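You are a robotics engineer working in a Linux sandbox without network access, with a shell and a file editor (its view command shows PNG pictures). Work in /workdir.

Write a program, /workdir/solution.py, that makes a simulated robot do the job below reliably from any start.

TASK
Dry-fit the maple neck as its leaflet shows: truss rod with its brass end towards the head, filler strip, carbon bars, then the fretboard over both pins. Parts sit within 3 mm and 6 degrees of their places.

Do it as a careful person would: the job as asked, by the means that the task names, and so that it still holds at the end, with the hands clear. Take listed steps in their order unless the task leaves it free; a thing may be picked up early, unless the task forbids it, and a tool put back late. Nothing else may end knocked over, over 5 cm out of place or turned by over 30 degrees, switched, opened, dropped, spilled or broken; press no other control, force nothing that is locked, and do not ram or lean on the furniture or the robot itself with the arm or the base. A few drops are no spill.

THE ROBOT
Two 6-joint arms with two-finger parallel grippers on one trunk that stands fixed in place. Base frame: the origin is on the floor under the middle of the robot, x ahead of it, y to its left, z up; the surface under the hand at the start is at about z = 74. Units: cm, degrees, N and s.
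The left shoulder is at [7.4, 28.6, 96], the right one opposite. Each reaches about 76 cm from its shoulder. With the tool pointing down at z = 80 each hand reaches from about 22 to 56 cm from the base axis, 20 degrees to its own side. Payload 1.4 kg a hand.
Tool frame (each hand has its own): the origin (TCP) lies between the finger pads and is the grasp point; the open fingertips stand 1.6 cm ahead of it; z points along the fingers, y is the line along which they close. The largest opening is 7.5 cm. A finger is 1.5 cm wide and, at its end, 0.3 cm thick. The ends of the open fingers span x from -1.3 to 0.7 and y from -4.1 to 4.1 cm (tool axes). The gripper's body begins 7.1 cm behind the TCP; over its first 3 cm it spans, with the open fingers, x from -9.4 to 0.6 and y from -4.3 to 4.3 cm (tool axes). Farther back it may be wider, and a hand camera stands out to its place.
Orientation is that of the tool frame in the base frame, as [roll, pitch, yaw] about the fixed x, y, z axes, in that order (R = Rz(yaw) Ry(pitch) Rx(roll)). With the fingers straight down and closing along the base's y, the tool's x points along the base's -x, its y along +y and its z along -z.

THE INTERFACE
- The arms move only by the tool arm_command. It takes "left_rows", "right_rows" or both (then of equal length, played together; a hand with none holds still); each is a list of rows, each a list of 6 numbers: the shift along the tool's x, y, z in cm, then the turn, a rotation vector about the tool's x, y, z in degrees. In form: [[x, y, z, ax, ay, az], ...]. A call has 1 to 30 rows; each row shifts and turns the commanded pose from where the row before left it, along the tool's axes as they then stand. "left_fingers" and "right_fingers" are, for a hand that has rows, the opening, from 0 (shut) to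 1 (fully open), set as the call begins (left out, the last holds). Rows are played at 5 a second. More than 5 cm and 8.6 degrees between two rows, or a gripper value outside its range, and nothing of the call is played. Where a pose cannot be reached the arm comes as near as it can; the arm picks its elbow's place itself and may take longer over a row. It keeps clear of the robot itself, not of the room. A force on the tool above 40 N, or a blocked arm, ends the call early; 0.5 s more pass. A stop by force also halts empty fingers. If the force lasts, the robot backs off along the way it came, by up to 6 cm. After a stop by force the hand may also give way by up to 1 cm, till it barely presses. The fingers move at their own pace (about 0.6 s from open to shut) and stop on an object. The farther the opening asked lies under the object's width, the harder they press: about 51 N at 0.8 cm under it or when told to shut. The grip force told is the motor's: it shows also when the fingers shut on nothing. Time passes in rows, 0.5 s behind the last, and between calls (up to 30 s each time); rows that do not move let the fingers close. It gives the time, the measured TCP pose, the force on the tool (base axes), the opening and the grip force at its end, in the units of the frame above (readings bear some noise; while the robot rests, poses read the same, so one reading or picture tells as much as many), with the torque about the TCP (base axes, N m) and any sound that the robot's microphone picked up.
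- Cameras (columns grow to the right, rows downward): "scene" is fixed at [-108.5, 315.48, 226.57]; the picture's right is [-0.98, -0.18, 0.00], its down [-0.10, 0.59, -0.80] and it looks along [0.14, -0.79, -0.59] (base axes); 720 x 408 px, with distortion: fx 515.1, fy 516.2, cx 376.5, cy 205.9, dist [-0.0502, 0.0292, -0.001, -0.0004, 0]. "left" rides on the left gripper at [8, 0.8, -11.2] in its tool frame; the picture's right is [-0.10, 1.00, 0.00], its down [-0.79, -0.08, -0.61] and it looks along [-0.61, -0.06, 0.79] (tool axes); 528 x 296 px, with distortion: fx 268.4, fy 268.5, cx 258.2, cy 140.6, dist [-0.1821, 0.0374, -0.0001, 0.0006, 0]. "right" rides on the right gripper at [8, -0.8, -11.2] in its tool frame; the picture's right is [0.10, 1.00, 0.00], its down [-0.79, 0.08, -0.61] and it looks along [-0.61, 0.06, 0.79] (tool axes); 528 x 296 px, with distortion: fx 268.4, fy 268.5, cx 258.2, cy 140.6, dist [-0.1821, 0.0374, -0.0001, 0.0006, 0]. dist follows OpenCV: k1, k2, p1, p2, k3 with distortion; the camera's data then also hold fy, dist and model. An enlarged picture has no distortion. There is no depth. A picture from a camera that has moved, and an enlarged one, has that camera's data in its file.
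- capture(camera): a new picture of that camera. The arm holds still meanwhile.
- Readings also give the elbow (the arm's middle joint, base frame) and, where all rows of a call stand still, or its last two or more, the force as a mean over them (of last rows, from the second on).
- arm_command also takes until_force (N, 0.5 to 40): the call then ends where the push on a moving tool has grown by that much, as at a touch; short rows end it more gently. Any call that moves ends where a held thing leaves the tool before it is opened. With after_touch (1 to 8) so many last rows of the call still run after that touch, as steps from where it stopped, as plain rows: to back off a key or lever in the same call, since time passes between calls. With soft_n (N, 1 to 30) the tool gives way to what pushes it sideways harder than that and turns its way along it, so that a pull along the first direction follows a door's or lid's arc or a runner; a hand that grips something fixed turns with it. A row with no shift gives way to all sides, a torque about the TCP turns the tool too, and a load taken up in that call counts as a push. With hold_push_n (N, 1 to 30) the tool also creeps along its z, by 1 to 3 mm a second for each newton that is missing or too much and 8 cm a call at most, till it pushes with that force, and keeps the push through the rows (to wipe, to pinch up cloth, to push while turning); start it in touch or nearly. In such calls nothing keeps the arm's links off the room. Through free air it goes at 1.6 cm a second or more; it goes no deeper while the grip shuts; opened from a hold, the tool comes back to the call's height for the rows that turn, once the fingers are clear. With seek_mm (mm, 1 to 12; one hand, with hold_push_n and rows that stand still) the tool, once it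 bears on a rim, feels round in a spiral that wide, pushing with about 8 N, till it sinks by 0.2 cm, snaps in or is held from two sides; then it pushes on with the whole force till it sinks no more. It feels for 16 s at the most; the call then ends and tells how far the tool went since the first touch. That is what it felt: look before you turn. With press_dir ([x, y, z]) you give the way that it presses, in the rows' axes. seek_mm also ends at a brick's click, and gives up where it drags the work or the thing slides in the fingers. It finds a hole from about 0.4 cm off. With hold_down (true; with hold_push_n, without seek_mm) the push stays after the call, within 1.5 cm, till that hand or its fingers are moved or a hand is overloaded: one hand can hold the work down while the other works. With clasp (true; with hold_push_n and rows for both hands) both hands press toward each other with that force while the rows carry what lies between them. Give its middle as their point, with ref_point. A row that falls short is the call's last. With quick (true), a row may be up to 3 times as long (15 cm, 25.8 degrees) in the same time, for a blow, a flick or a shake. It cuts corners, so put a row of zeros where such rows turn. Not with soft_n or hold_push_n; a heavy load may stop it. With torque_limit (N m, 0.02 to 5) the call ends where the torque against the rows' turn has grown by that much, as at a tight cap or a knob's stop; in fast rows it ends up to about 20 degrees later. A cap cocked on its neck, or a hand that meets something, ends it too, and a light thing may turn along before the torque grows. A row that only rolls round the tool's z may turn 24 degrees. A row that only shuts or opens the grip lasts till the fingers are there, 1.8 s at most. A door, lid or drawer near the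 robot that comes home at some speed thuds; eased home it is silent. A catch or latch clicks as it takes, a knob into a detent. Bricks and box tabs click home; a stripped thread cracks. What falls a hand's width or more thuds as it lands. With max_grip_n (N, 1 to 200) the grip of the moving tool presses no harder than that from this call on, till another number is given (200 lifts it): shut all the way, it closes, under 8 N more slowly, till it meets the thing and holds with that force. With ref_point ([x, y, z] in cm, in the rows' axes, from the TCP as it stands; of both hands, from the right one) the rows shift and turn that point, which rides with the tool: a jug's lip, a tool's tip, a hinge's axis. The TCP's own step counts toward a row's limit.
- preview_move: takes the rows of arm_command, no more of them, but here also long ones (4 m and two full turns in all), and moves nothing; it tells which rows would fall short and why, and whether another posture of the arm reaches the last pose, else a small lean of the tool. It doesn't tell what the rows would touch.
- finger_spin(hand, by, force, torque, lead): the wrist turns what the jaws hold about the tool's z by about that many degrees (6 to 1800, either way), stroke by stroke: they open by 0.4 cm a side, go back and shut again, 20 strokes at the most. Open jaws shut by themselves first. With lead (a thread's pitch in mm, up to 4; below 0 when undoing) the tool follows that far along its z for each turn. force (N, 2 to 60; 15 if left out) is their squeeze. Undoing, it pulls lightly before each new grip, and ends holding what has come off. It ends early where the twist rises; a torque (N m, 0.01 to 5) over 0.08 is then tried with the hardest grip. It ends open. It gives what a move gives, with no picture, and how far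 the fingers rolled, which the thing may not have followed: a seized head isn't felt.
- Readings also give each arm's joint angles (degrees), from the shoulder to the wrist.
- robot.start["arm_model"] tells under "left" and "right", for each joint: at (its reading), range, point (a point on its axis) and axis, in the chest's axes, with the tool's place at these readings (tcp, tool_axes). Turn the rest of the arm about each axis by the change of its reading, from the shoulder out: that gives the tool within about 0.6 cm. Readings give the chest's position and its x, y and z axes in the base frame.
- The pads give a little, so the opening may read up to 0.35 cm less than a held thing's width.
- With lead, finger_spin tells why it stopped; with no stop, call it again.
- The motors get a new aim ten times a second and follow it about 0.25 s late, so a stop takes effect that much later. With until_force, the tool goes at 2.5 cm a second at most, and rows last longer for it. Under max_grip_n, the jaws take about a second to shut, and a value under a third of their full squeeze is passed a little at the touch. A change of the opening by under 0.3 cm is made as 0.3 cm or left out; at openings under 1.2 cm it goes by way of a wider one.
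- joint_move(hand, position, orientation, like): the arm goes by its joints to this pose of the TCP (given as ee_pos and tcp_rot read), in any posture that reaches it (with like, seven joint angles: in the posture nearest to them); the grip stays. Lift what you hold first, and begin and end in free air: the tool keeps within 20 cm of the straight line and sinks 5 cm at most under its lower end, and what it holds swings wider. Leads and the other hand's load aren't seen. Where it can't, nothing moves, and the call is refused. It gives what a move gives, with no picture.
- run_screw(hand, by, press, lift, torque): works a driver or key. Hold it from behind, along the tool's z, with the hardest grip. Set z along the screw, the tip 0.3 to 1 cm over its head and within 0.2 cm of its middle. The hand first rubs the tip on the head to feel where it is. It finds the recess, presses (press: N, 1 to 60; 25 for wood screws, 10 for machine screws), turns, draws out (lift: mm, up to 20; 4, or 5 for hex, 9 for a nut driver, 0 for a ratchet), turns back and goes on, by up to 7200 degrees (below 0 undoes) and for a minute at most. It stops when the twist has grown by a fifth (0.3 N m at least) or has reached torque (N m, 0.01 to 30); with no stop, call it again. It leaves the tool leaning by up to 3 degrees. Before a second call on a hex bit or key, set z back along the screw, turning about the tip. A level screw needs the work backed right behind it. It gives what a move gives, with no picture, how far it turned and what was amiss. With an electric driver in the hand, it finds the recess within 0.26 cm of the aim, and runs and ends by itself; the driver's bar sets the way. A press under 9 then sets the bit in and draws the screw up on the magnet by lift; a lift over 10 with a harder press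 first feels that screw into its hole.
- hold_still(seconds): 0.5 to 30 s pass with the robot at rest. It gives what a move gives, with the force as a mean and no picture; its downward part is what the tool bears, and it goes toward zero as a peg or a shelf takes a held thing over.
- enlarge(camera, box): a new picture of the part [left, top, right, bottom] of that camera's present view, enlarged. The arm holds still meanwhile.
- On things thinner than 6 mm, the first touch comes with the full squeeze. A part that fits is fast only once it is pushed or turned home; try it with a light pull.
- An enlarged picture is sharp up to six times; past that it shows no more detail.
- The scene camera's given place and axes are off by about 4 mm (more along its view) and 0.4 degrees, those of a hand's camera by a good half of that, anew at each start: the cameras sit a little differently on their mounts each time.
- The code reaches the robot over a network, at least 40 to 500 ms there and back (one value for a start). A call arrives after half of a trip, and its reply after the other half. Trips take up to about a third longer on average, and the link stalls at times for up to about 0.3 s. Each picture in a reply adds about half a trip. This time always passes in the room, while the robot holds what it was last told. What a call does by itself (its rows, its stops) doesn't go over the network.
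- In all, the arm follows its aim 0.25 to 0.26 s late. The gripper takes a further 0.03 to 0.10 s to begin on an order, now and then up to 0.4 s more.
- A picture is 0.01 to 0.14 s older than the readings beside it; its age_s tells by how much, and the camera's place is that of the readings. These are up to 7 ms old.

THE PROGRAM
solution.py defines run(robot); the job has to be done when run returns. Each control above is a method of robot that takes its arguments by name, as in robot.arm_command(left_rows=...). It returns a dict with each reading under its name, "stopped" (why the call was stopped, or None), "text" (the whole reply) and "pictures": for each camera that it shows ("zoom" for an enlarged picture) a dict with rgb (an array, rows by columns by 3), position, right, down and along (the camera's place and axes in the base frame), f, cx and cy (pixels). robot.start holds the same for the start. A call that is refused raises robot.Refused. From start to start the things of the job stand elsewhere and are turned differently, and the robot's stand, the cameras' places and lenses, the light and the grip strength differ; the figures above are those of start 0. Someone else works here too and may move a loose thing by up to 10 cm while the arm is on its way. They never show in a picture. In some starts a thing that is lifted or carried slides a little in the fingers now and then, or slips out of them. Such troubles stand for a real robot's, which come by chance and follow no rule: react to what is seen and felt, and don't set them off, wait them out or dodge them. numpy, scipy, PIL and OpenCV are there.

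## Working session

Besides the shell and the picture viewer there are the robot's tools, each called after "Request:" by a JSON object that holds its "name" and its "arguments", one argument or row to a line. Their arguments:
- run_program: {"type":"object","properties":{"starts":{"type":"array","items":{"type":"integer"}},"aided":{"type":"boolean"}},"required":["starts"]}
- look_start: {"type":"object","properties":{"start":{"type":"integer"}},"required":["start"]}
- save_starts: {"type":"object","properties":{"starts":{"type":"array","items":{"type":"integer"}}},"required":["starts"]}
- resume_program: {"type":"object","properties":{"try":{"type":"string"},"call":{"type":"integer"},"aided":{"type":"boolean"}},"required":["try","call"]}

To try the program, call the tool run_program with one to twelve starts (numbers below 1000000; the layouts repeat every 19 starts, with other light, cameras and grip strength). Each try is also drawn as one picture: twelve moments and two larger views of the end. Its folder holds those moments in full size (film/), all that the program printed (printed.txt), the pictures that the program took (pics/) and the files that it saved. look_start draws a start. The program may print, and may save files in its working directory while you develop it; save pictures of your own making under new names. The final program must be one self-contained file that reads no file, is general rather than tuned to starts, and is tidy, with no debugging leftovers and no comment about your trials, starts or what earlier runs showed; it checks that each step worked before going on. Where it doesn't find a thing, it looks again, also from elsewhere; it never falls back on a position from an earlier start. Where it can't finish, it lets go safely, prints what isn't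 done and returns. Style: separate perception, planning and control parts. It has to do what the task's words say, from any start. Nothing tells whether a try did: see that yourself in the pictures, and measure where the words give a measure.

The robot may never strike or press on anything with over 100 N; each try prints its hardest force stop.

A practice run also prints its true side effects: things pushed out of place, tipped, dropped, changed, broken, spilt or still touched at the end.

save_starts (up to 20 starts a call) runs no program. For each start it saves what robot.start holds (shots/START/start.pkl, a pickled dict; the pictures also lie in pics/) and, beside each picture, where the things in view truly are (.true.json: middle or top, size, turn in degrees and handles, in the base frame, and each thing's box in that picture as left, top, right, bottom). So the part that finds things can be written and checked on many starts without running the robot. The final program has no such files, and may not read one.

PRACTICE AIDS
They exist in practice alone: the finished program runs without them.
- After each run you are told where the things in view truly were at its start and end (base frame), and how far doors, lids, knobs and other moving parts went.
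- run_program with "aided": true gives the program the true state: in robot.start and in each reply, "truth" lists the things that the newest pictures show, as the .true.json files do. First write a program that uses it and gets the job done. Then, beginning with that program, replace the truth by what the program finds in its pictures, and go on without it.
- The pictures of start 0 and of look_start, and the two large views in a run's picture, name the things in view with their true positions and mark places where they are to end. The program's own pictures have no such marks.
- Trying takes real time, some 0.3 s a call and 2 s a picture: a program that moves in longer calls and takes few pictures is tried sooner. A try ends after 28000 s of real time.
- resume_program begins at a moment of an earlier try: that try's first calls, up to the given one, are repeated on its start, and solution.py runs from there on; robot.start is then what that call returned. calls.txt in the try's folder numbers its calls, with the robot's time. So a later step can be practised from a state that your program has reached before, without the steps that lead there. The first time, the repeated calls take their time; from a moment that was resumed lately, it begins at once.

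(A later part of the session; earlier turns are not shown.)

```bash
cd /workdir/dev; cat c1*.py c2*.py
```

```text
import contextlib
import itertools

import cv2
import numpy as np
from scipy.spatial import ConvexHull
from scipy.spatial.transform import Rotation

rad = np.radians
HANDS = ("left", "right")
X_AXIS, Y_AXIS, Z_AXIS = np.eye(3)


# ======================================================================================
# Geometry (cm and radians; poses are 4 x 4 matrices, twists are (shift, turn))
# ======================================================================================

CROSS = np.array([np.cross(np.eye(3), axis) for axis in np.eye(3)]).reshape(3, 9)


def skew(v):
    return (v @ CROSS).reshape(3, 3)


def rotation(vector):
    vector = np.asarray(vector, float)
    angle = np.linalg.norm(vector, axis=-1)[..., None, None]
    k = (vector @ CROSS).reshape(*vector.shape[:-1], 3, 3) / (angle + 1e-30)
    return np.eye(3) + np.sin(angle) * k + (1 - np.cos(angle)) * k @ k


def turn_of(matrix):
    return Rotation.from_matrix(matrix[..., :3, :3]).as_rotvec()


def pose_of(matrix, shift):
    pose = np.zeros((*np.broadcast_shapes(np.shape(matrix)[:-2], np.shape(shift)[:-1]), 4, 4))
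    pose[..., :3, :3], pose[..., :3, 3], pose[..., 3, 3] = matrix, shift, 1
    return pose


def frame(shift=(0, 0, 0), turn=(0, 0, 0)):
    return pose_of(turn if np.ndim(turn) == 2 else rotation(turn), shift)


def inverse(pose):
    matrix = np.swapaxes(pose[..., :3, :3], -1, -2)
    return pose_of(matrix, -(matrix @ pose[..., :3, 3:])[..., 0])


def apply(pose, points):
    shift = pose[:3, 3] if pose.ndim == 2 else pose[..., None, :3, 3]
    return np.asarray(points, float) @ np.swapaxes(pose[..., :3, :3], -1, -2) + shift


def turned_about(point, matrix):
    return pose_of(matrix, point - matrix @ point)


def adjoint(pose):
    """Maps a twist in the pose's own axes to a twist about the base's origin."""
    r = pose[:3, :3]
    return np.block([[r, skew(pose[:3, 3]) @ r], [np.zeros((3, 3)), r]])


def unit(v):
    return v / (np.linalg.norm(v, axis=-1, keepdims=True) + 1e-12)


def heading(pose):
    return np.arctan2(pose[1, 0], pose[0, 0])


def roll_of(pose):
    return np.arctan2(pose[2, 1], pose[2, 2])


class Hull:
    """A convex solid."""

    def __init__(self, corners):
        self.corners = np.asarray(corners, float)
        planes = ConvexHull(self.corners).equations
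        self.planes = planes[np.unique(planes.round(5), axis=0, return_index=True)[1]]

    def blocks(self, eye, points, margin):
        """Which lines of sight from eye to the points pass within margin of the solid."""
        start = self.planes[:, :3] @ eye + self.planes[:, 3] - margin
        rate = (points - eye) @ self.planes[:, :3].T
        at = -start / np.where(np.abs(rate) < 1e-9, 1e-9, rate)
        enter = np.where(rate < 0, at, 0).max(axis=1)
        leave = np.where(rate >= 0, at, 1).min(axis=1)
        return np.maximum(enter, 0) < np.minimum(leave, 1)

    def distance(self, points):
        """A lower bound of the points' distance; negative inside."""
        return (points @ self.planes[:, :3].T + self.planes[:, 3]).max(axis=-1)


def box(xs, ys, zs):
    return Hull([(x, y, z) for x in xs for y in ys for z in zs])


class Chain:
    """Forward and inverse kinematics of one arm. Postures and poses may come in arrays of any shape."""

    MOVING = [0, 1, 3, 4, 5, 6]
    LEVEL = rad([0, 0, 90, 0, 90, 0])  # the upper arm stands upright, and the forearm and the tool point ahead
    MASSES = np.array([0, 1.47, 0.98, 0.46, 0.4, 0.8])
    HAND_BALLS = np.array([(-4.5, 0, -14, 4.5), (-4.5, -3.5, -8.5, 5), (-4.5, 3.5, -8.5, 5), (3, 0, -12.5, 3),
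                           (8, 0, -12, 3.2), (-1.2, -3.3, -2.5, 2.8), (-1.2, 3.3, -2.5, 2.8), (0, -3, 0.5, 1.5),
                           (0, 3, 0.5, 1.5)])

    def __init__(self, start, hand):
        model = start["arm_model"][hand]
        chest = frame(start["chest position"], Rotation.from_matrix(np.transpose(start["chest axes"])).as_matrix())
        self.low, self.high = (rad(model["range"])[self.MOVING] + rad([3, -3])).T
        self.low[2] = max(self.low[2], rad(24))  # the elbow stays on one side of its straight position
        self.home = rad(model["at"])[self.MOVING]
        self.points = apply(chest, model["point"])[self.MOVING]
        self.axes = unit(np.array(model["axis"])[self.MOVING]) @ chest[:3, :3].T
        self.tool = chest @ frame(model["tcp"], Rotation.from_matrix(np.transpose(model["tool_axes"])).as_matrix())
        self.tool, self.points, self.axes = self.links(self.LEVEL)
        self.home = self.LEVEL

    def links(self, q):
        """The tool's pose, and a point and the direction of each joint's axis."""
        turns = rotation((q - self.home)[..., None] * self.axes)
        pose, points, axes = np.broadcast_to(np.eye(4), (*q.shape[:-1], 4, 4)), [], []
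        for joint, (point, axis) in enumerate(zip(self.points, self.axes)):
            points.append(pose[..., :3, :3] @ point + pose[..., :3, 3])
            axes.append(pose[..., :3, :3] @ axis)
            pose = pose @ turned_about(point, turns[..., joint, :, :])
        return pose @ self.tool, np.stack(points, axis=-2), np.stack(axes, axis=-2)

    def forward(self, q):
        return self.links(q)[0]

    def twists(self, q):
        """The tool's twist, about the base's origin, for each joint."""
        _, points, axes = self.links(q)
        return np.c_[np.cross(points, axes), axes].T

    def inverse(self, tool):
        """The posture for a tool pose, in closed form; NaN where the arm is too short."""
        p, axes = self.points, self.axes
        wrist = p[5] + (p[4] - p[5]) @ axes[5] * axes[5]
        upper, fore, last = (complex(*(b - a)[::2]) for a, b in ((p[1], p[2]), (p[2], p[3]), (p[3], wrist)))
        goal = tool[..., :3, :3] @ apply(inverse(self.tool), wrist) + tool[..., :3, 3] - p[0]
        yaw = np.arctan2(goal[..., 1], goal[..., 0])
        turn = rotation(-yaw[..., None] * Z_AXIS) @ tool[..., :3, :3]
        pitch, swing = np.arctan2(turn[..., 2, 2], turn[..., 0, 2]), np.arcsin(np.clip(turn[..., 1, 2], -1, 1))
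        reach = (np.hypot(goal[..., 0], goal[..., 1]) + 1j * goal[..., 2] - complex(*(p[1] - p[0])[::2])
                 - last * np.exp(1j * pitch))
        cosine = (abs(reach) ** 2 - abs(upper) ** 2 - abs(fore) ** 2) / (2 * abs(upper * fore))
        bend = np.arccos(np.where(np.abs(cosine) <= 1, cosine, np.nan))
        elbow = bend + np.angle(fore / upper)
        shoulder = np.angle((upper + fore * np.exp(-1j * elbow)) * np.conj(reach))
        roll = np.arctan2(turn[..., 1, 0], turn[..., 1, 1])
        signs = np.sign([axes[0, 2], 1, 1, 1, axes[4, 2], axes[5, 0]])
        angles = np.stack([yaw, shoulder, elbow, -pitch - shoulder - elbow, swing, roll], axis=-1)
        return self.LEVEL + signs * ((angles + np.pi) % (2 * np.pi) - np.pi)

    def room(self, q):
        """How far each joint is from its nearer limit; negative beyond it."""
        return np.nan_to_num(np.minimum(q - self.low, self.high - q), nan=-1)

    def weight_torques(self, q):
        tool, p, axes = self.links(q)
        centres = np.concatenate([(p[..., :-1, :] + p[..., 1:, :]) / 2, (2 * p[..., 5:, :] + tool[..., None, :3, 3]) / 3], -2)
        carried = np.triu(np.tile(self.MASSES, (6, 1)))
        levers = carried @ centres - carried.sum(axis=1)[:, None] * p
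        return (axes * np.cross(levers, -0.0981 * Z_AXIS)).sum(axis=-1)

    def balls(self, q):
        """Spheres (x, y, z, radius) that enclose the arm (the first twelve), its gripper and its camera."""
        tool, p, _ = self.links(q)
        along = np.r_[np.linspace(1, 3, 11), 4]
        links = np.maximum(1 - np.abs(along[:, None] - np.arange(6)), 0) @ p
        centres = np.concatenate([links, apply(tool, self.HAND_BALLS[:, :3])], axis=-2)
        radii = np.broadcast_to(np.r_[[4.5] * 12, self.HAND_BALLS[:, 3]], centres.shape[:-1])
        return np.concatenate([centres, radii[..., None]], axis=-1)


def clearance(balls, others):
    """The least gap between each set of spheres and the other spheres."""
    others = others.reshape(-1, 4)
    squares = (balls[..., None, :3] ** 2).sum(axis=-1) + (others[:, :3] ** 2).sum(axis=1) - 2 * balls[..., :3] @ others[:, :3].T
    return (np.sqrt(np.abs(squares)) - balls[..., 3:] - others[:, 3]).min(axis=(-2, -1))


def pointing_down(facing, lean=0.0, roll=0.0):
    """A tool orientation: the camera faces this heading, the fingers lean toward it and roll round it."""
    turns = [rotation(np.multiply.outer(*pair)) for pair in ((facing, Z_AXIS), (roll, X_AXIS), (lean, -Y_AXIS))]
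    return turns[0] @ turns[1] @ turns[2] @ np.diag([-1.0, 1, -1])


def raised(pose, height):
    return frame(height * Z_AXIS) @ pose


# ======================================================================================
# Models of the things. The neck, the board and each strip have their own frame:
# x toward the head, z up, the origin on the top face.
# ======================================================================================

TABLE_Z = 74.0
REST_HEIGHT = 1.2       # the rests hold the parts this far over the table
NECK_HEIGHT = 3.4       # the neck's top face over the table
NECK_LENGTH = 46.0
SIDE_CHANNEL_Y = 1.38
PINS = np.array([(-21.8, 1.9, 0.0), (21.5, -1.5, 0.0)])  # at the heel and at the head
PIN_HEIGHT = 0.62
SLEEVE_X, NUT_X = -1.1, 20.55  # the middles of the truss rod's blue sleeve and of its brass end
DOTS = [(14.57, 0), (8.63, 0), (3.34, 0), (-1.37, 0), (-7.5, 1.1), (-7.5, -1.1), (-12.64, 0), (-15.6, 0), (-18.24, 0)]
JIG_HALF_WIDTH = 5.0    # the jig's plate and clamps reach this far from the neck's middle
SUPPORT_X = 13.0        # the board's rest bears it this far from its middle
TIP_Z = 1.6             # the fingertips ahead of the TCP
TIP_X = (-0.5, 0.6)     # the span of their flat end
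FULL_GAP = 7.5

# How the colour (red, green, blue) changes across an edge, toward its left.
ANY_STEP, BRIGHTER, BLUER, YELLOWER = np.array([(0, 0, 0), (0.4, 0.5, 0.1), (-0.7, 0, 0.7), (0.6, 0, -0.6)])


class Shape:
    """The edges of a rigid thing that show in pictures, and the solids that hide what lies behind."""

    def __init__(self, tolerance, solids=(), finest=np.inf):
        self.tolerance = tolerance  # how far the real edges may lie from these
        self.finest = finest        # edges this close to each other have to show apart
        self.solids = list(solids)
        self.screens = []           # the solids that may hide some of the thing's own edges
        self.points, self.along, self.inward, self.step = np.zeros((4, 0, 3))
        self.faces = np.zeros((0, 2, 3))
        self.edge, self.long = np.zeros(0, int), np.zeros(0, bool)

    def add(self, points, along, faces, step, long):
        count = len(points)
        along = np.broadcast_to(along, (count, 3))
        self.points = np.r_[self.points, points]
        self.along = np.r_[self.along, along]
        self.inward = np.r_[self.inward, np.cross(faces[0], along)]
        self.faces = np.r_[self.faces, np.broadcast_to(faces, (count, 2, 3))]
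        self.edge = np.r_[self.edge, np.full(count, self.edge.max(initial=-1) + 1)]
        self.step = np.r_[self.step, np.tile(step, (count, 1))]
        self.long = np.r_[self.long, np.full(count, long)]

    def line(self, a, b, faces=(Z_AXIS, Z_AXIS), step=ANY_STEP):
        """An edge between two faces, of which the first lies on its left."""
        a, b = np.array(a, float), np.array(b, float)
        length = np.linalg.norm(b - a)
        gap = min(0.25 * length, 0.25)
        steps = np.linspace(gap, length - gap, max(3, int(length / 0.12)))
        self.add(a + np.outer(steps / length, b - a), (b - a) / length, faces, step, length > 8)

    def border(self, corners, z=0.0, step=ANY_STEP):
        """Edges from corner to corner of a level face, which lies on the left of the way."""
        for a, b in zip(corners, corners[1:]):
            self.line((*a, z), (*b, z), step=step)

    def ring(self, centre, radius, step):
        """A level circle; step is the change of colour toward its inside."""
        angles = np.linspace(0, 2 * np.pi, 12, endpoint=False)
        outward = np.c_[np.cos(angles), np.sin(angles), 0 * angles]
        self.add(centre + radius * outward, np.cross(Z_AXIS, outward), (Z_AXIS, Z_AXIS), step, False)

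    def slab(self, corners, height):
        """All edges of a flat solid whose top face has these corners, counterclockwise."""
        top = np.array([(*corner, 0.0) for corner in corners])
        down = -height * Z_AXIS
        sides = np.cross(unit(np.roll(top, -1, axis=0) - top), Z_AXIS)
        for a, b, side, side_before in zip(top, np.roll(top, -1, axis=0), sides, np.roll(sides, 1, axis=0)):
            self.line(a, b, (Z_AXIS, side))
            self.line(a + down, b + down, (side, -Z_AXIS))
            self.line(a, a + down, (side, side_before))
        self.solids.append(Hull(np.r_[top, top + down]))


def rectangle(x0, x1, half_width, y=0.0):
    return [(x0, y - half_width), (x1, y - half_width), (x1, y + half_width), (x0, y + half_width)]


def neck_shape():
    """The neck on its jig, which still shows when the board covers the neck."""
    outline = [(23, 2.35), (-23, 3.0), (-23, -3.0), (23, -2.35)]
    shape = Shape(0.008, [Hull([(x, y, z) for x, y in outline for z in (-0.06, -NECK_HEIGHT)])], 0.62)
    slot = [(23, -0.52), (20.4, -0.52), (20.4, -0.36), (-20.6, -0.36), (-20.6, 0.36), (20.4, 0.36), (20.4, 0.52),
            (23, 0.52)]
    for rim in (outline + slot, *(rectangle(-18.6, 18.6, 0.31, side * SIDE_CHANNEL_Y)[::-1] for side in (-1, 1))):
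        shape.border(rim + rim[:1], step=BRIGHTER)
    shape.border(np.roll(rectangle(-25.49, 23, JIG_HALF_WIDTH), 2, axis=0).tolist(), -2.23)
    for side in (-1, 1):
        shape.ring((-24.31, 4.1 * side, -2.17), 0.37, BLUER)
        for x in (-18, 18):  # a clamp and its screw
            shape.border([(x + side * dx, side * y) for dx, y in ((1.98, 3.1), (1.98, 4.69), (-1.98, 4.69), (-1.98, 3.1))], -1.34)
            shape.ring((x, 3.8 * side, -1.27), 0.37, BLUER)
            shape.solids.append(box((x - 2, x + 2), (2.4 * side, 4.7 * side), (-2.2, -1.4)))
    shape.solids.append(box((-25.4, 42), (-4.95, 4.95), (-NECK_HEIGHT, -2.3)))
    shape.screens = shape.solids
    return shape


def strip_shape(length, width, height):
    shape = Shape(0.025)
    shape.slab(rectangle(-length / 2, length / 2, width / 2), height)
    return shape


def rod_shape():
    shape = Shape(0.03, [box((19.45, 21.65), (-0.4, 0.4), (-0.9, -0.05))])
    shape.slab(rectangle(-21.65, 19.42, 0.31), 0.95)
    sleeve = np.abs(shape.points[:, 0] - SLEEVE_X) < 19.05  # its edges are rounded
    shape.points[sleeve] -= 0.03 * np.sign(shape.points[sleeve] + 0.5 * Z_AXIS) * (0, 1, 1)
    for x, step in ((-20.15, BLUER), (17.95, -BLUER), (19.47, YELLOWER)):  # steel, blue sleeve, steel, brass
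        shape.line((x, 0.31, 0), (x, -0.31, 0), step=step)
        shape.line((x, -0.31, 0), (x, -0.31, -0.95), (-Y_AXIS, -Y_AXIS), step)
        shape.line((x, 0.31, -0.95), (x, 0.31, 0), (Y_AXIS, Y_AXIS), step)
    return shape


def board_shape():
    shape = Shape(0.015)
    shape.slab([(23, 2.3), (-23, 2.95), (-23, -2.95), (23, -2.3)], 0.6)
    for dot in DOTS:
        shape.ring((*dot, 0), 0.305, BRIGHTER)
    for hole in PINS:
        shape.ring(hole, 0.38, BRIGHTER)
        shape.ring(hole, 0.205, -BRIGHTER)
    return shape


def fingertip_shape():
    """The outline of the fully open fingers' ends, as the hand's own camera sees it."""
    shape = Shape(0.008)
    for side in (-1, 1):
        for a, b in (((-0.45, 0, 1.6), (0.5, 0, 1.6)), ((-0.65, 0, 1.48), (-1.95, 0, -0.08)),
                     ((0.6, 0.29, 1.5), (0.6, 0.6, -0.2)), ((0.6, 0.02, 1.6), (0.6, 0.2, 1.6))):
            a, b = ((x, side * (y + 3.785), z) for x, y, z in (a, b))
            shape.line(a, b, (-Z_AXIS, X_AXIS))
    return shape


def finger_solids(side):
    """One finger in the tool's axes, as it stands with the gripper shut."""
    sections = [(TIP_Z, TIP_X[0], 0.28), (-0.5, -2.3, 0.75), (-3.7, -5.2, 2.1), (-5.0, -9.3, 2.5), (-6.8, -9.3, 2.5)]
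    return [Hull([(x, side * y, z) for z, back, thick in pair for x in (back, 0.6) for y in (0, thick)])
            for pair in zip(sections, sections[1:])]


FINGERS = {side: finger_solids(side) for side in (-1, 1)}
BEAM_FRONT = 15.7  # the trunk's beam carries the arms, and reaches this far over the table
BEAM = box((-15, BEAM_FRONT), (-41.5, 41.5), (79.5, 86.6))
TRUNK = [box((-15, 16.5), (-42, 42), (74, 88)), box((0, 12), (-35, 35), (74, 99)), box((-5, 5), (-5, 5), (74, 140))]
GRIPPER_BODY = box((-9.6, 0.8), (-4.6, 4.6), (-13.0, -6.7))
HAND_CAMERA = box((7.2, 10.4), (-2.1, 2.1), (-13.6, -10.4))
```

```bash
cd /workdir/dev; cat c3*.py c4*.py
```

```text
# ======================================================================================
# Perception 1: fitting a shape's edges to a picture
# ======================================================================================

class Picture:
    def __init__(self, data):
        self.rgb = cv2.GaussianBlur(np.asarray(data["rgb"], np.float32), (0, 0), 0.7)
        self.size = np.array(self.rgb.shape[1::-1])
        self.focal = np.array([data["f"], data.get("fy") or data["f"]])
        self.centre = np.array([data["cx"], data["cy"]]) - 0.5
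        self.dist = data.get("dist")
        axes = np.transpose([data["right"], data["down"], data["along"]])
        self.told_pose = frame(data["position"], Rotation.from_matrix(axes).as_matrix())

    def project(self, points):
        """Pixels of points in the camera's axes; far outside the picture for points out of view."""
        xy = points[..., :2] / np.maximum(points[..., 2:], 1e-3)
        r2 = (xy ** 2).sum(axis=-1, keepdims=True)
        if self.dist is not None:
            k1, k2, p1, p2, k3 = self.dist
            r = np.minimum(r2, 3.0)
            skewed = 2 * xy * (xy @ [[p2], [p1]]) + r * [p2, p1]
            xy = xy * (1 + r * (k1 + r * (k2 + r * k3))) + skewed
        return np.where((r2 < 3.0) & (points[..., 2:] > 1), xy * self.focal + self.centre, -1e4)

    def contains(self, pixels, border=0):
        return ((pixels >= border) & (pixels <= self.size - 1 - border)).all(axis=-1)

    def colours(self, pixels):
        flat = pixels.reshape(-1, 2).astype(np.float32)
        grid = np.r_[flat, np.zeros((-len(flat) % 500 + 500, 2), np.float32)].reshape(-1, 500, 2)
        found = cv2.remap(self.rgb, grid, None, cv2.INTER_LINEAR, borderMode=cv2.BORDER_REPLICATE)
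        return found.reshape(-1, 3)[:len(flat)].reshape(*pixels.shape[:-1], 3)


class EdgeSamples:
    """Spaced points of a shape's visible edges, with the colour steps found across each of them."""

    STEP = 0.5  # pixels between the places tried across an edge

    def __init__(self, picture, shape, pose, hidden):
        """pose is the shape's in the camera's axes; hidden tells which points in these axes are covered."""
        points = apply(pose, shape.points)
        pixels = picture.project(points)
        facing = np.einsum("nfk,nk->nf", shape.faces @ pose[:3, :3].T, -unit(points)).max(axis=1) > 0.08
        slant = np.abs((np.cross(shape.along, shape.inward) @ pose[:3, :3].T * unit(points)).sum(axis=1))
        resolved = shape.finest * (slant + 1e-9) * picture.focal[0] > 1.6 * points[:, 2]
        index = np.flatnonzero(facing & resolved & picture.contains(pixels, 4))
        walked = np.cumsum(np.minimum(np.linalg.norm(np.diff(pixels[index], axis=0, prepend=0), axis=1), 20))
        spacing = np.where(shape.long[index], 9, 2.5)
        index = index[(np.diff(walked // spacing, prepend=-1) != 0) | (np.diff(shape.edge[index], prepend=-1) != 0)]
        index = index[~hidden(points[index])]
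        for solid in shape.screens:
            index = index[~solid.blocks(inverse(pose)[:3, 3], shape.points[index], 0.05)]

        self.picture, self.shape, self.index, self.count = picture, shape, index, len(index)
        self.pixels, self.long = pixels[index], shape.long[index]
        self.tangents = unit(self.pixels_at(pose, 0.01 * shape.along[index]) - self.pixels)
        self.normals = self.tangents @ [[0, 1], [-1, 0]]
        inward = self.pixels_at(pose, 0.01 * shape.inward[index]) - self.pixels
        self.normals *= np.where((inward * self.normals).sum(axis=1) < 0, -1, 1)[:, None]
        self.rates = self.rates_at(pose)
        # The points of one edge err together, so a long edge counts as a few independent points only.
        company = np.bincount(shape.edge[index], minlength=1)[shape.edge[index]]
        self.share = np.minimum(1, np.where(self.long, 4, 2) / np.maximum(company, 1))
        self.error = np.hypot(0.3, shape.tolerance * picture.focal[0] / points[index, 2])

    def pixels_at(self, pose, shift=0):
        return self.picture.project(apply(pose, self.shape.points[self.index] + shift))

    def offsets_at(self, pose):
        return ((self.pixels_at(pose) - self.pixels) * self.normals).sum(axis=1)

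    def rates_at(self, pose):
        """How far each point moves across its edge, in pixels, for a twist in the shape's axes."""
        here = self.offsets_at(pose)
        slope = np.transpose([((self.pixels_at(pose, 1e-3 * axis) - self.pixels) * self.normals).sum(axis=1) - here
                              for axis in np.eye(3)]) / 1e-3
        return np.c_[slope, np.cross(self.shape.points[self.index], slope)]

    def scan(self, reach):
        """Finds the steps within reach pixels: their strength (0 to 1) and exact offset for each place tried."""
        half = int(reach / self.STEP) + 3
        self.places = np.arange(-half, half + 1) * self.STEP
        lines = self.pixels[:, None] + self.places[:, None] * self.normals[:, None]
        sideways = (self.tangents * np.where(self.long, 2.0, 0.6)[:, None])[:, None]
        profile = sum(self.picture.colours(lines + k * sideways) for k in (-1, 0, 1)) / 3
        change = np.gradient(profile, self.STEP, axis=1)
        step = self.shape.step[self.index, None]
        slope = np.where(step.any(axis=2), (change * step).sum(axis=2), np.sqrt((change ** 2).mean(axis=2)))
        before, after = np.roll(slope, 1, axis=1), np.roll(slope, -1, axis=1)
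        peak = (slope >= before) & (slope > after) & (slope > 1.2) & self.picture.contains(lines, 1)
        peak[:, [0, -1]] = False
        contrast = np.maximum(slope, 0) / (profile.mean(axis=2) + 25)
        self.strength = peak * contrast ** 2 / (contrast ** 2 + 0.05 ** 2)
        self.exact = self.places + peak * self.STEP * (before - after) / 2 / np.minimum(before + after - 2 * slope, -1e-6)

    def pull(self, width):
        """Tables for each place: how much edge lies within about width pixels, and where."""
        kernel = np.exp(-0.5 * ((self.places[:, None] - self.places) / width) ** 2)
        amount = self.strength @ kernel
        return amount, (self.strength * self.exact) @ kernel / (amount + 1e-9)

    def look_up(self, table, offsets):
        columns = np.clip(np.rint((offsets - self.places[0]) / self.STEP).astype(int), 0, len(self.places) - 1)
        return table[np.arange(self.count), columns]

    def information(self, weights, rates=None):
        rates = self.rates if rates is None else rates
        return rates.T @ (rates * (weights * self.share / self.error ** 2)[:, None])

    def best_twist(self, mean, spread, starts, reach):
        """Draws each start to the edges near it, and gives the twist that then fits best."""
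        self.scan(reach)
        twists, prior = starts, np.linalg.inv(spread)
        squares = (self.rates[:, :, None] * self.rates[:, None, :]).reshape(-1, 36)
        finest = max(0.8, np.median(self.error))
        for width in np.geomspace(max(finest, min(reach / 6, 4)), finest, 3):
            amount, target = self.pull(width)
            for _ in range(3):
                offsets = twists @ self.rates.T
                near = self.look_up(amount, offsets)
                weights = near / (near + 0.25) * np.sqrt(self.share) / width ** 2
                normal = (weights @ squares).reshape(-1, 6, 6) + prior
                drawn = (weights * self.look_up(target, offsets)) @ self.rates + prior @ mean
                twists = np.linalg.solve(normal, drawn[..., None])[..., 0]
        fit = np.minimum(self.look_up(amount, twists @ self.rates.T), 1) @ np.sqrt(self.share)
        return twists[np.argmax(fit - 0.25 * (((twists - mean) @ prior) * (twists - mean)).sum(axis=1))]

    def match(self):
        """Pairs each point with the step that lies on it, if there is one."""
        self.scan(3 * self.error.max() + 1)
        closeness = self.strength * np.exp(-0.5 * (self.exact / (0.5 + self.error[:, None])) ** 2)
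        rows, columns = np.arange(self.count), closeness.argmax(axis=1)
        self.found, self.weights = self.exact[rows, columns], closeness[rows, columns]
        self.quality, self.end_quality = self.matched(self.index >= 0), self.matched(~self.long)
        self.evidence = np.sqrt(self.share) @ (np.minimum(1, 2.5 * self.weights) - 0.6)

    def matched(self, chosen):
        """The share of these points that lie on a step; NaN if they are too few to tell."""
        if chosen.sum() < 8:
            return np.nan
        return np.average(np.minimum(1, 2.5 * self.weights[chosen]), weights=np.sqrt(self.share[chosen]))


def fit_shape(picture, shape, pose, spread, hidden):
    """The shape's pose that fits the picture best, near pose (spread: covariance of a twist), and its matches."""
    random = np.random.default_rng(0)
    best, open_spread = pose, spread
    for _ in range(4):
        samples = EdgeSamples(picture, shape, best, hidden)
        if samples.count < 8:
            return None, None
        doubt = np.sqrt(((samples.rates @ open_spread) * samples.rates).sum(axis=1))
        reach = np.clip(3 * np.percentile(doubt, 95) + 2, 4, 70)
        starts = random.multivariate_normal(np.zeros(6), 1.5 * open_spread, int(np.clip(12 * reach - 40, 4, 400)))
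        starts[0] = 0
        back = inverse(best) @ pose
        twist = samples.best_twist(np.r_[back[:3, 3], turn_of(back)], spread, starts, reach)
        best = best @ frame(twist[:3], twist[3:])
        if reach < 6:
            break
        # The long edges are now in place; what they leave open is searched again.
        open_spread = np.linalg.inv(np.linalg.inv(open_spread) + 0.02 * samples.information(samples.long)
                                    + 1e-3 * samples.information(~samples.long))
    samples = EdgeSamples(picture, shape, best, hidden)
    if samples.count < 8:
        return None, None
    samples.match()
    return best, samples


# ======================================================================================
# Perception 2: one estimate (a Kalman filter) of the arms' errors and the things' poses
# ======================================================================================

# What a picture shows of a thing: nothing; long edges, but no end where one should be; long edges only; an end too.
ABSENT, ENDLESS, SIDES, WHOLE = range(4)


class Body:
    """A rigid thing. Its pose is anchor, in its holder's tool axes or the base's, changed by a twist of the state."""

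    def __init__(self, name, kind, shape, size=(0, 0, 0), seat=(0, 0, 0), depth=0.0, balance=0.0):
        self.name, self.kind, self.shape = name, kind, shape
        self.length, self.width, self.height = size
        self.seat = np.array(seat, float)  # where its origin belongs, in the neck's axes
        self.depth = depth                 # how far the fingertips reach down its sides
        self.balance = balance             # the x of its centre of mass
        self.anchor, self.holder, self.slot = None, None, None
        self.fitted = False
        self.disturbed = False             # something has gone wrong with it, so it may lie anyhow
        self.last_place = None             # where it was when it got lost

    def axis(self, count=15):
        return np.linspace(-0.5, 0.5, count)[:, None] * self.length * X_AXIS

    def end_patch(self, end, span):
        """Points round one end of the body, and so far along it."""
        return np.array([(end * (self.length / 2 - x), y, 0) for x in np.linspace(-2.5, span, 8) for y in (-3.2, 3.2)])


class ArmState:
    """What the robot reports of one arm, and where its errors lie in the state."""

    SIZE = 30

    def __init__(self, start, hand, first):
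        self.hand, self.chain = hand, Chain(start, hand)
        self.offsets, self.sag, self.play, self.slack, self.mount = (
            slice(k, k + 6) for k in range(first, first + self.SIZE, 6))
        self.side = np.zeros(6)  # the way that each joint last turned
        self.read(start)
        self.picture = self.lens = Picture(start["pictures"][hand])
        self.told_mount = inverse(self.told) @ self.picture.told_pose
        self.tips = Body("fingertips", "fingertips", fingertip_shape())
        self.tips.anchor, self.tips.holder = np.eye(4), hand

    def read(self, reply):
        turn = Rotation.from_euler("xyz", reply[self.hand + "_tcp_rot"], degrees=True).as_matrix()
        self.told = frame(reply[self.hand + "_ee_pos"], turn)
        self.motors = rad(reply[self.hand + "_joint angles"])[Chain.MOVING]
        self.gap = reply[self.hand + "_finger_gap"]


class Belief:
    OFFSET = rad([2.0, 1.5, 1.5, 3.0, 3.0, 3.0])        # joint zero errors
    SAG = rad([0.0, 0.17, 0.1, 0.3, 0.5, 0.0])          # bending for each N m of weight
    SAG_DOUBT = rad([0.01, 0.15, 0.2, 0.5, 1.0, 0.3])
    SLACK = rad([0.2, 0, 0, 0, 0.03, 0.03])             # how far a link stays behind its motor
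    SLACK_DOUBT = rad([0.08, 0.01, 0.01, 0.01, 0.08, 0.08])
    PLAY = rad([0.13, 0.08, 0.1, 0.15, 0.15, 0.18])     # the part that changes from move to move
    MOUNT = np.r_[0.2, 0.2, 0.3, rad([0.3] * 3)]

    def __init__(self, start, bodies):
        self.arms = {hand: ArmState(start, hand, ArmState.SIZE * k) for k, hand in enumerate(HANDS)}
        self.bodies = bodies
        for k, body in enumerate(bodies):
            body.slot = slice(2 * ArmState.SIZE + 6 * k, 2 * ArmState.SIZE + 6 * k + 6)
        self.state = np.zeros(bodies[-1].slot.stop)
        self.spread = np.eye(len(self.state))
        for arm in self.arms.values():
            self.state[arm.sag], self.state[arm.slack] = self.SAG, self.SLACK
            for slot, doubt in ((arm.offsets, self.OFFSET), (arm.sag, self.SAG_DOUBT), (arm.play, self.PLAY),
                                (arm.slack, self.SLACK_DOUBT), (arm.mount, self.MOUNT)):
                self.spread[slot, slot] = np.diag(doubt ** 2)

    def saved(self):
        return self.state.copy(), self.spread.copy()

    def restore(self, saved):
        self.state, self.spread = (values.copy() for values in saved)

    # ---- the arms

    def read(self, reply):
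        for arm in self.arms.values():
            before = arm.motors
            arm.read(reply)
            self.shake(arm.hand, np.exp(-np.abs(arm.motors - before).max() / rad(3)))

    def shake(self, hand, kept, scale=1):
        """Keeps only this share of what is known of the arm's play."""
        play = self.arms[hand].play
        self.state[play] *= kept
        self.spread[play] *= kept
        self.spread[:, play] *= kept
        self.spread[play, play] += np.diag((1 - kept ** 2) * (scale * self.PLAY) ** 2)

    def joints(self, hand):
        """The arm's posture: the motors' readings without the slack."""
        arm = self.arms[hand]
        return arm.motors - self.state[arm.slack] * arm.side

    def true_joints(self, hand, joints=None):
        arm = self.arms[hand]
        joints = self.joints(hand) if joints is None else joints
        return joints + self.state[arm.offsets] + self.state[arm.play] + self.state[arm.sag] * arm.chain.weight_torques(joints)

    def tool(self, hand):
        arm = self.arms[hand]
        true, read = arm.chain.forward(np.array([self.true_joints(hand), arm.motors]))
        return true @ inverse(read) @ arm.told

    def mount(self, hand):
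        arm = self.arms[hand]
        return arm.told_mount @ frame(*self.state[arm.mount].reshape(2, 3))

    def camera(self, hand):
        return self.tool(hand) @ self.mount(hand)

    def tool_rates(self, hand):
        """The twist of the tool, about the base's origin, for each entry of the state."""
        arm = self.arms[hand]
        rates, twists = np.zeros((6, len(self.state))), arm.chain.twists(self.true_joints(hand))
        rates[:, arm.offsets] = rates[:, arm.play] = twists
        rates[:, arm.sag] = twists * arm.chain.weight_torques(arm.motors)
        rates[:, arm.slack] = -twists * arm.side
        return rates

    # ---- the things

    def local(self, body):
        return body.anchor @ frame(*self.state[body.slot].reshape(2, 3)) if body.slot else body.anchor

    def pose(self, body):
        return self.tool(body.holder) @ self.local(body) if body.holder else self.local(body)

    def body_rates(self, body):
        rates = self.tool_rates(body.holder) if body.holder else np.zeros((6, len(self.state)))
        if body.slot:
            rates[:, body.slot] += adjoint(self.pose(body))
        return rates

    def held(self, hand):
        return [body for body in self.bodies if body.holder == hand]

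    def in_fingers(self, hand, body):
        return self.arms[hand].gap > 0.95 * body.width - 0.3

    def put(self, body, pose, doubt):
        """Forgets what was known of the body; it is now thought to lie at pose."""
        body.anchor, body.holder = pose, None
        self.state[body.slot] = self.spread[body.slot] = self.spread[:, body.slot] = 0
        self.loosen(body, doubt)

    def forget(self, body):
        if body.anchor is not None:
            body.last_place = self.pose(body)[:3, 3]
        body.anchor, body.holder, body.fitted, body.disturbed = None, None, False, True

    def loosen(self, body, doubt):
        """The body may have moved by about so many cm along and degrees round its own axes. A held strip cannot roll."""
        free = (1, 1, 1, body.holder is None or body.kind == "board", 1, 1)
        self.spread[body.slot, body.slot] += np.diag((np.r_[doubt[:3], rad(doubt[3:])] * free) ** 2 + 1e-10)

    def hand_over(self, body, holder):
        """From now on the body moves with this hand, or (None) stays where it is."""
        pose, rates = self.pose(body), self.body_rates(body)
        change = np.eye(len(self.state))
        change[body.slot] = adjoint(inverse(pose)) @ (rates - self.tool_rates(holder) if holder else rates)
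        self.spread = change @ self.spread @ change.T
        body.anchor, body.holder = inverse(self.tool(holder)) @ pose if holder else pose, holder
        self.state[body.slot] = 0

    def learn(self, rates, surprise, doubt):
        """Takes in a measurement that is linear in the state."""
        gain = self.spread @ rates.T @ np.linalg.inv(rates @ self.spread @ rates.T + np.diag(np.square(doubt)))
        self.state = self.state + gain @ surprise
        self.spread = self.spread - gain @ rates @ self.spread

    # ---- pictures

    def take(self, hand, data):
        arm = self.arms[hand]
        arm.picture = Picture(data)
        arm.told = arm.picture.told_pose @ inverse(arm.told_mount)
        return arm.picture

    def recall(self, shots):
        """Goes through (hand, picture) pairs taken since the last move, making each that hand's last picture."""
        for hand, picture in shots:
            if picture is not None:
                self.arms[hand].picture = picture
                yield hand

    def hider(self, hand, bodies=()):
        """A test of which points, in the axes of this hand's camera, are covered by the robot or by these things."""
        camera = self.camera(hand)
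        solids = [(self.pose(body), solid, 0.03) for body in bodies for solid in body.shape.solids]
        solids.append((np.eye(4), BEAM, 0.5))
        for arm in self.arms.values():
            tool, margin = self.tool(arm.hand), 0.15 if arm.hand == hand else 0.4
            solids.append((tool, GRIPPER_BODY, margin))
            solids += [(tool @ frame(side * arm.gap / 2 * Y_AXIS), solid, margin)
                       for side in FINGERS for solid in FINGERS[side]]
        solids = [(inverse(pose) @ camera, solid, margin) for pose, solid, margin in solids]

        balls = np.concatenate([arm.chain.balls(self.true_joints(arm.hand))[:12 if arm.hand == hand else 17]
                                for arm in self.arms.values()])
        centres = apply(inverse(camera), balls[:, :3])

        def hidden(points):
            nearest = np.clip(unit(points) @ centres.T, 0, np.linalg.norm(points, axis=1, keepdims=True))
            by_arms = ((centres ** 2).sum(axis=1) - 2 * nearest * (unit(points) @ centres.T) + nearest ** 2 < balls[:, 3] ** 2)
            by_solids = [solid.blocks(pose[:3, 3], apply(pose, points), margin) for pose, solid, margin in solids]
            return by_arms.any(axis=1) | np.any(by_solids, axis=0)
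        return hidden

    def relative(self, hand, body):
        """The body's pose in the camera's axes, and its twist there for each entry of the state."""
        pose, camera = self.pose(body), self.camera(hand)
        rates = self.body_rates(body) - self.tool_rates(hand)
        rates[:, self.arms[hand].mount] -= adjoint(camera)
        return inverse(camera) @ pose, adjoint(inverse(pose)) @ rates

    def match(self, hand, body, slide=0.0):
        """Seeks the body's edges in the hand's last picture, as far out as it is in doubt."""
        pose, rates = self.relative(hand, body)
        spread = rates @ self.spread @ rates.T + np.diag([slide ** 2, 0, 0, 0, 0, 0]) + 1e-9 * np.eye(6)
        others = [other for other in self.bodies if other is not body and other.anchor is not None and not other.fitted]
        hidden = self.hider(hand, others) if body.slot else lambda points: np.zeros(len(points), bool)
        return fit_shape(self.arms[hand].picture, body.shape, pose, spread, hidden)[1]

    def absorb(self, hand, body, samples):
        """Corrects the estimate by matched edges."""
        before = self.state
        for round_ in range(5):
            pose, rates = self.relative(hand, body)
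            miss = samples.found - samples.offsets_at(pose)
            weights = samples.weights / (1 + (miss / (2 * samples.error)) ** 2) if round_ > 1 else samples.weights
            moves = samples.rates_at(pose)
            information = samples.information(weights, moves)
            wanted = moves.T @ (weights * samples.share / samples.error ** 2 * miss)
            gain = self.spread @ rates.T @ np.linalg.inv(np.eye(6) + information @ rates @ self.spread @ rates.T)
            self.state = before + gain @ (wanted + information @ rates @ (self.state - before))
        self.spread = self.spread - gain @ information @ rates @ self.spread
        self.spread = (self.spread + self.spread.T) / 2
        # A large correction spoils the linear picture of what has been measured before; that counts as more play.
        jolt = max(np.abs(self.state - before)[arm.offsets].max() for arm in self.arms.values())
        for arm in self.arms.values():
            self.spread[arm.play, arm.play] += (0.15 * jolt) ** 2 * np.eye(6)

    def observe(self, hand, body, enough):
        """Fits the body in the hand's last picture, and tells what of it is there; None if it is out of view."""
        samples = self.match(hand, body)
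        if samples is None:
            return None
        if samples.quality < enough:
            return ABSENT
        if body.kind != "neck" and samples.end_quality < 0.7:
            slid = self.match(hand, body, 1.0)
            if slid is not None and slid.quality >= enough and slid.end_quality > max(0.55, samples.end_quality + 0.2):
                self.loosen(body, (1.0, 0, 0, 0, 0, 0))
                samples = slid
        if samples.end_quality < 0.5:
            samples.weights = samples.weights * samples.long
        self.absorb(hand, body, samples)
        return SIDES if np.isnan(samples.end_quality) else WHOLE if samples.end_quality >= 0.5 else ENDLESS
```

```bash
cd /workdir/dev; cat ed.py harness.py sol_stub.py final.py build.py sol_drop.py fin.py
```

```text
def sub(f,*pairs):
    p='/workdir/dev/'+f; s=open(p).read()
    for a,b in zip(pairs[::2],pairs[1::2]):
        assert s.count(a)==1,(f,a,s.count(a)); s=s.replace(a,b)
    open(p,'w').write(s)
def between(f,a,b,new):
    p='/workdir/dev/'+f; s=open(p).read(); assert s.count(a)==1,(f,a,s.count(a)); i=s.index(a); j=s.index(b,i+1) if b else len(s)
    open(p,'w').write(s[:i]+new+s[j:])
import pickle,time,os,sys,traceback
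import numpy as np, cv2
import core
from core import *
from dbg import *
np.set_printoptions(suppress=True,linewidth=170,precision=2)
class Rec:
    def __init__(s,robot): s.r=robot; s.start=robot.start; s.Refused=robot.Refused; s.log=[]; s.clock=0
    def __getattr__(s,n):
        def f(**k):
            r=getattr(s.r,n)(**k); s.clock=r.get('clock',s.clock); e=dict(r)
            if 'pictures' in e: e['pictures']={c:{**p,'rgb':cv2.imencode('.png',np.asarray(p['rgb']))[1]} for c,p in e['pictures'].items()}
            s.log.append((n,k,e)); s.last=r
            if r.get('sound') or (n=='arm_command' and any(w in r['text'] for w in('sound','short','thud'))): print('   TEXT',[l for l in r['text'].split('\n') if any(w in l for w in('sound','short','thud'))])
            return r
        return f
    def save(s): pickle.dump((dict(s.start),s.log),open('rec.pkl','wb'))
def load(path):
    st,log=pickle.load(open(path,'rb'))
    for n,k,e in log:
        for p in e.get('pictures',{}).values(): p['rgb']=cv2.imdecode(p['rgb'],1)
    return st,log
class Replay:
    def __init__(s,path): s.start,s.log=load(path); s.i=0; s.Refused=ValueError; s.clock=0
    def __getattr__(s,n):
        def f(**k):
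            if s.i>=len(s.log): raise SystemExit('replay over')
            m,kk,e=s.log[s.i]; s.i+=1
            if m!=n: raise SystemExit(f'replay diverged at {s.i}: {m} vs {n}')
            s.clock=e.get('clock',s.clock); s.last=e; return e
        return f
    def save(s): pass
class Dbg: n=0; cur=None; robot=None; dir='dbg'
def flush():
    c=Dbg.cur
    if c: cv2.imwrite(f'{Dbg.dir}/{c["n"]:03d}.jpg',overlay(c['p'],c['S'],1,c['t'])); print('   pic',c['t']+c['x'])
    Dbg.cur=None
def say(*a): flush(); print('[%5.1f]'%Dbg.robot.clock,*a,flush=True)
def tell(*a): say(*a); print('[%5.1f]'%Dbg.robot.clock,*a,file=Dbg.out)
def caller():
    f=sys._getframe(2); n=[]
    while f and f.f_code.co_name not in('run','fit'): n.append(f.f_code.co_name); f=f.f_back
    return '/'.join(x for x in n[::-1] if x!='steer')
def install(robot,d='dbg'):
    Dbg.robot=robot; Dbg.dir=d; os.makedirs(d,exist_ok=True); core.say=say; core.tell=tell; core.caller=caller
    take,match,absorb,follow=Belief.take,Belief.match,Belief.absorb,Driver.follow
    def t(s,h,data):
        flush(); p=take(s,h,data); Dbg.n+=1; Dbg.cur=dict(n=Dbg.n,p=p,S=[],t=f'{Dbg.n} {h[0]} z{p.focal[0]/268:.1f}',x=''); return p
    def m(s,h,b,*a,**k):
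        r=match(s,h,b,*a,**k); c=Dbg.cur
        if c and r is not None and r.picture is c['p'] and len(c['S'])<8: c['S'].append(r); c['t']+=f' {b.kind[:4]} {r.count}/{r.quality:.2f}'+(f'/{r.end_quality:.2f}' if r.end_quality>=0 and b.kind!='neck' else '')
        return r
    def ab(s,h,b,sm):
        T0=s.relative(h,b)[0]; tool=inverse(T0)@inverse(s.mount(h)); absorb(s,h,b,sm); d=inverse(T0)@s.relative(h,b)[0]
        q=np.zeros(3) if b.holder else tool[:3,3]; e=apply(d,q)-q; w=np.degrees(turn_of(d))
        if Dbg.cur and (abs(e).max()>.12 or abs(w).max()>.35): Dbg.cur['x']+=f' |{b.name.split()[-1][:4]} {e} {w}'
    def fo(s,h,P,speed,*a,**k):
        flush(); q0=s.belief.joints(h)
        try: return follow(s,h,P,speed,*a,**k)
        finally:
            A=s.belief.arms[h]; q=s.belief.joints(h); e=A.chain.forward(q)[:3,3]-A.chain.forward(np.array(P[-1]))[:3,3]
            if hasattr(robot,'last'): print(f'   go {h[0]} {robot.clock:.0f}s #{len(robot.log)}',A.told[:3,3].round(1),'dq',np.degrees(P[-1]-q0).round(1),'eq',np.degrees(q-P[-1]).round(1),'e',e,'F',robot.last.get(h+'_ft_force'),'gap',A.gap)
    Belief.take,Belief.match,Belief.absorb,Driver.follow=t,m,ab,fo
def main(robot,fn,d='dbg'):
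    r=robot if isinstance(robot,Replay) else Rec(robot); install(r,d); t=time.time(); Dbg.out=sys.stdout
    if not isinstance(robot,Replay): sys.stdout=open('log.txt','w')
    try: fn(r)
    except BaseException as e: say(traceback.format_exc()); tb=traceback.extract_tb(e.__traceback__); tell('EXC',repr(e),[(f.name,f.lineno) for f in tb[-6:]])
    flush(); r.save(); sys.stdout.flush(); sys.stdout=Dbg.out; print('real',round(time.time()-t),'sim',r.clock,'at',time.strftime('%H:%M:%S'))
import sys; sys.path.insert(0,'/workdir/dev')
from harness import *
def job(robot):
    Fitter(robot).run()
def run(robot): main(robot,job)
if __name__=='__main__': main(Replay(sys.argv[1]+'/rec.pkl'),job,'/workdir/v/dbg')
"""Builds the self-contained solution: python3 dev/final.py [out]"""
import glob,re,sys,ast
src=''.join(open(f).read() for f in sorted(glob.glob('/workdir/dev/c[0-9]*_*.py')))
lines=[l for l in src.split('\n') if not re.match(r'\s*(say|tell)\(',l)]
src='\n'.join(lines)
assert not re.search(r'\b(say|tell|caller)\(',src)
ast.parse(src)
open(sys.argv[1] if len(sys.argv)>1 else '/workdir/solution.py','w').write(src)
print(len(lines),'lines; longest',max(map(len,lines)))
import glob,sys
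src=''.join(open(f).read() for f in sorted(glob.glob('/workdir/dev/c[0-9]*_*.py')))
open('/workdir/dev/core.py','w').write(src)
import sys; sys.path.insert(0,'/workdir/dev')
from harness import *
names={'rod':'truss rod','filler':'mahogany filler strip','bar':'carbon bar','board':'slotted fretboard'}
def job(robot):
    F=Fitter(robot); F.scout.find_neck(); rng=np.random.default_rng(int(abs(robot.start['left_ee_pos'][0])*1000)); B=F.belief
    def truth(part,p):
        T=[t for t in robot.last.get('truth',[]) if t['name']==names[part.kind]]
        if not T: return None
        t=min(T,key=lambda t:np.hypot(*(np.array(t['centre'][:2])-p[:2]+[.5,0]))); return t['centre'],t['yaw'],t['tilt']
    fr=F.scout.find_roll
    def find_roll(part):
        fr(part); P=B.pose(part); c=apply(P,-part.height/2*Z_AXIS); F.driver.capture('right')
        tell('  est',c.round(1),round(np.degrees(roll_of(P))),'true',truth(part,c))
    F.scout.find_roll=find_roll
    real=F.driver.lift_part
    def drop(part,height):
        h=part.holder; P=B.pose(part); s=rng.choice([-1,1]); d=rng.uniform(.2,.4)
        for s in (s,-s):
            G=[frame(s*d*P[:3,1]+.2*Z_AXIS)@P@turned_about(np.array([0,-s*part.width/2,-.95]),rotation(s*rad(a)*X_AXIS))@inverse(B.local(part)) for a in (0,20,42)]
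            q=F.planner.posture(h,np.array(G))
            if not np.isnan(q).any(): break
        F.driver.follow(h,list(q),3); F.driver.fingers(h,1.8); F.driver.follow(h,[F.planner.posture(h,G[-1]@frame(-2*Z_AXIS))],3); F.driver.lift(h,4); F.driver.fingers(h,0); F.driver.capture(h)
        tell(part.kind,'dropped',s,truth(part,P[:3,3])); F.driver.lift_part=real; raise Trouble('dropped')
    for part in [F.parts[0],F.parts[2]]:
        F.driver.lift_part=drop
        for k in range(5):
            try: F.fetch(part)
            except Trouble as e: tell('T',e); F.recover(part); continue
            h=part.holder; F.driver.capture(h); tell('HELD',B.arms[h].gap,truth(part,B.pose(part)[:3,3]))
            F.driver.lift(h,-4.5); B.hand_over(part,None); F.driver.fingers(h,2); F.driver.lift(h,6); break
        B.forget(part); F.stand_back()
def run(robot): main(robot,job)
"""last true pose of each strip in the neck's frame: fin.py RUNPREFIX"""
import sys,pickle,glob,numpy as np
for d in sorted(glob.glob(f'/workdir/runs/{sys.argv[1]}_*')):
    try: st,log=pickle.load(open(d+'/rec.pkl','rb'))
    except Exception as e: print(d,e); continue
    T=[e.get('truth',[]) for n,k,e in log]
    B=[t for x in T for t in x if t['name']=='slotted fretboard']
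    if not B: continue
    b=B[-1]; c=np.array(b['centre']); a=np.radians(b['yaw']); R=np.array([[np.cos(a),np.sin(a)],[-np.sin(a),np.cos(a)]])
    out={}
    for x in T:
        for t in x:
            if t['name'] in('truss rod','mahogany filler strip','carbon bar'):
                p=R@(np.array(t['centre'][:2])-c[:2])
                if abs(p[1])<3: out[t['name'][-3:]+('' if t['name']!='carbon bar' else '+-'[int(p[1]<0)])]=f"({p[0]:.1f},{p[1]:.1f},{t['centre'][2]}) t{t['tilt']}"
    print(d[-8:],b['centre'],out)
```

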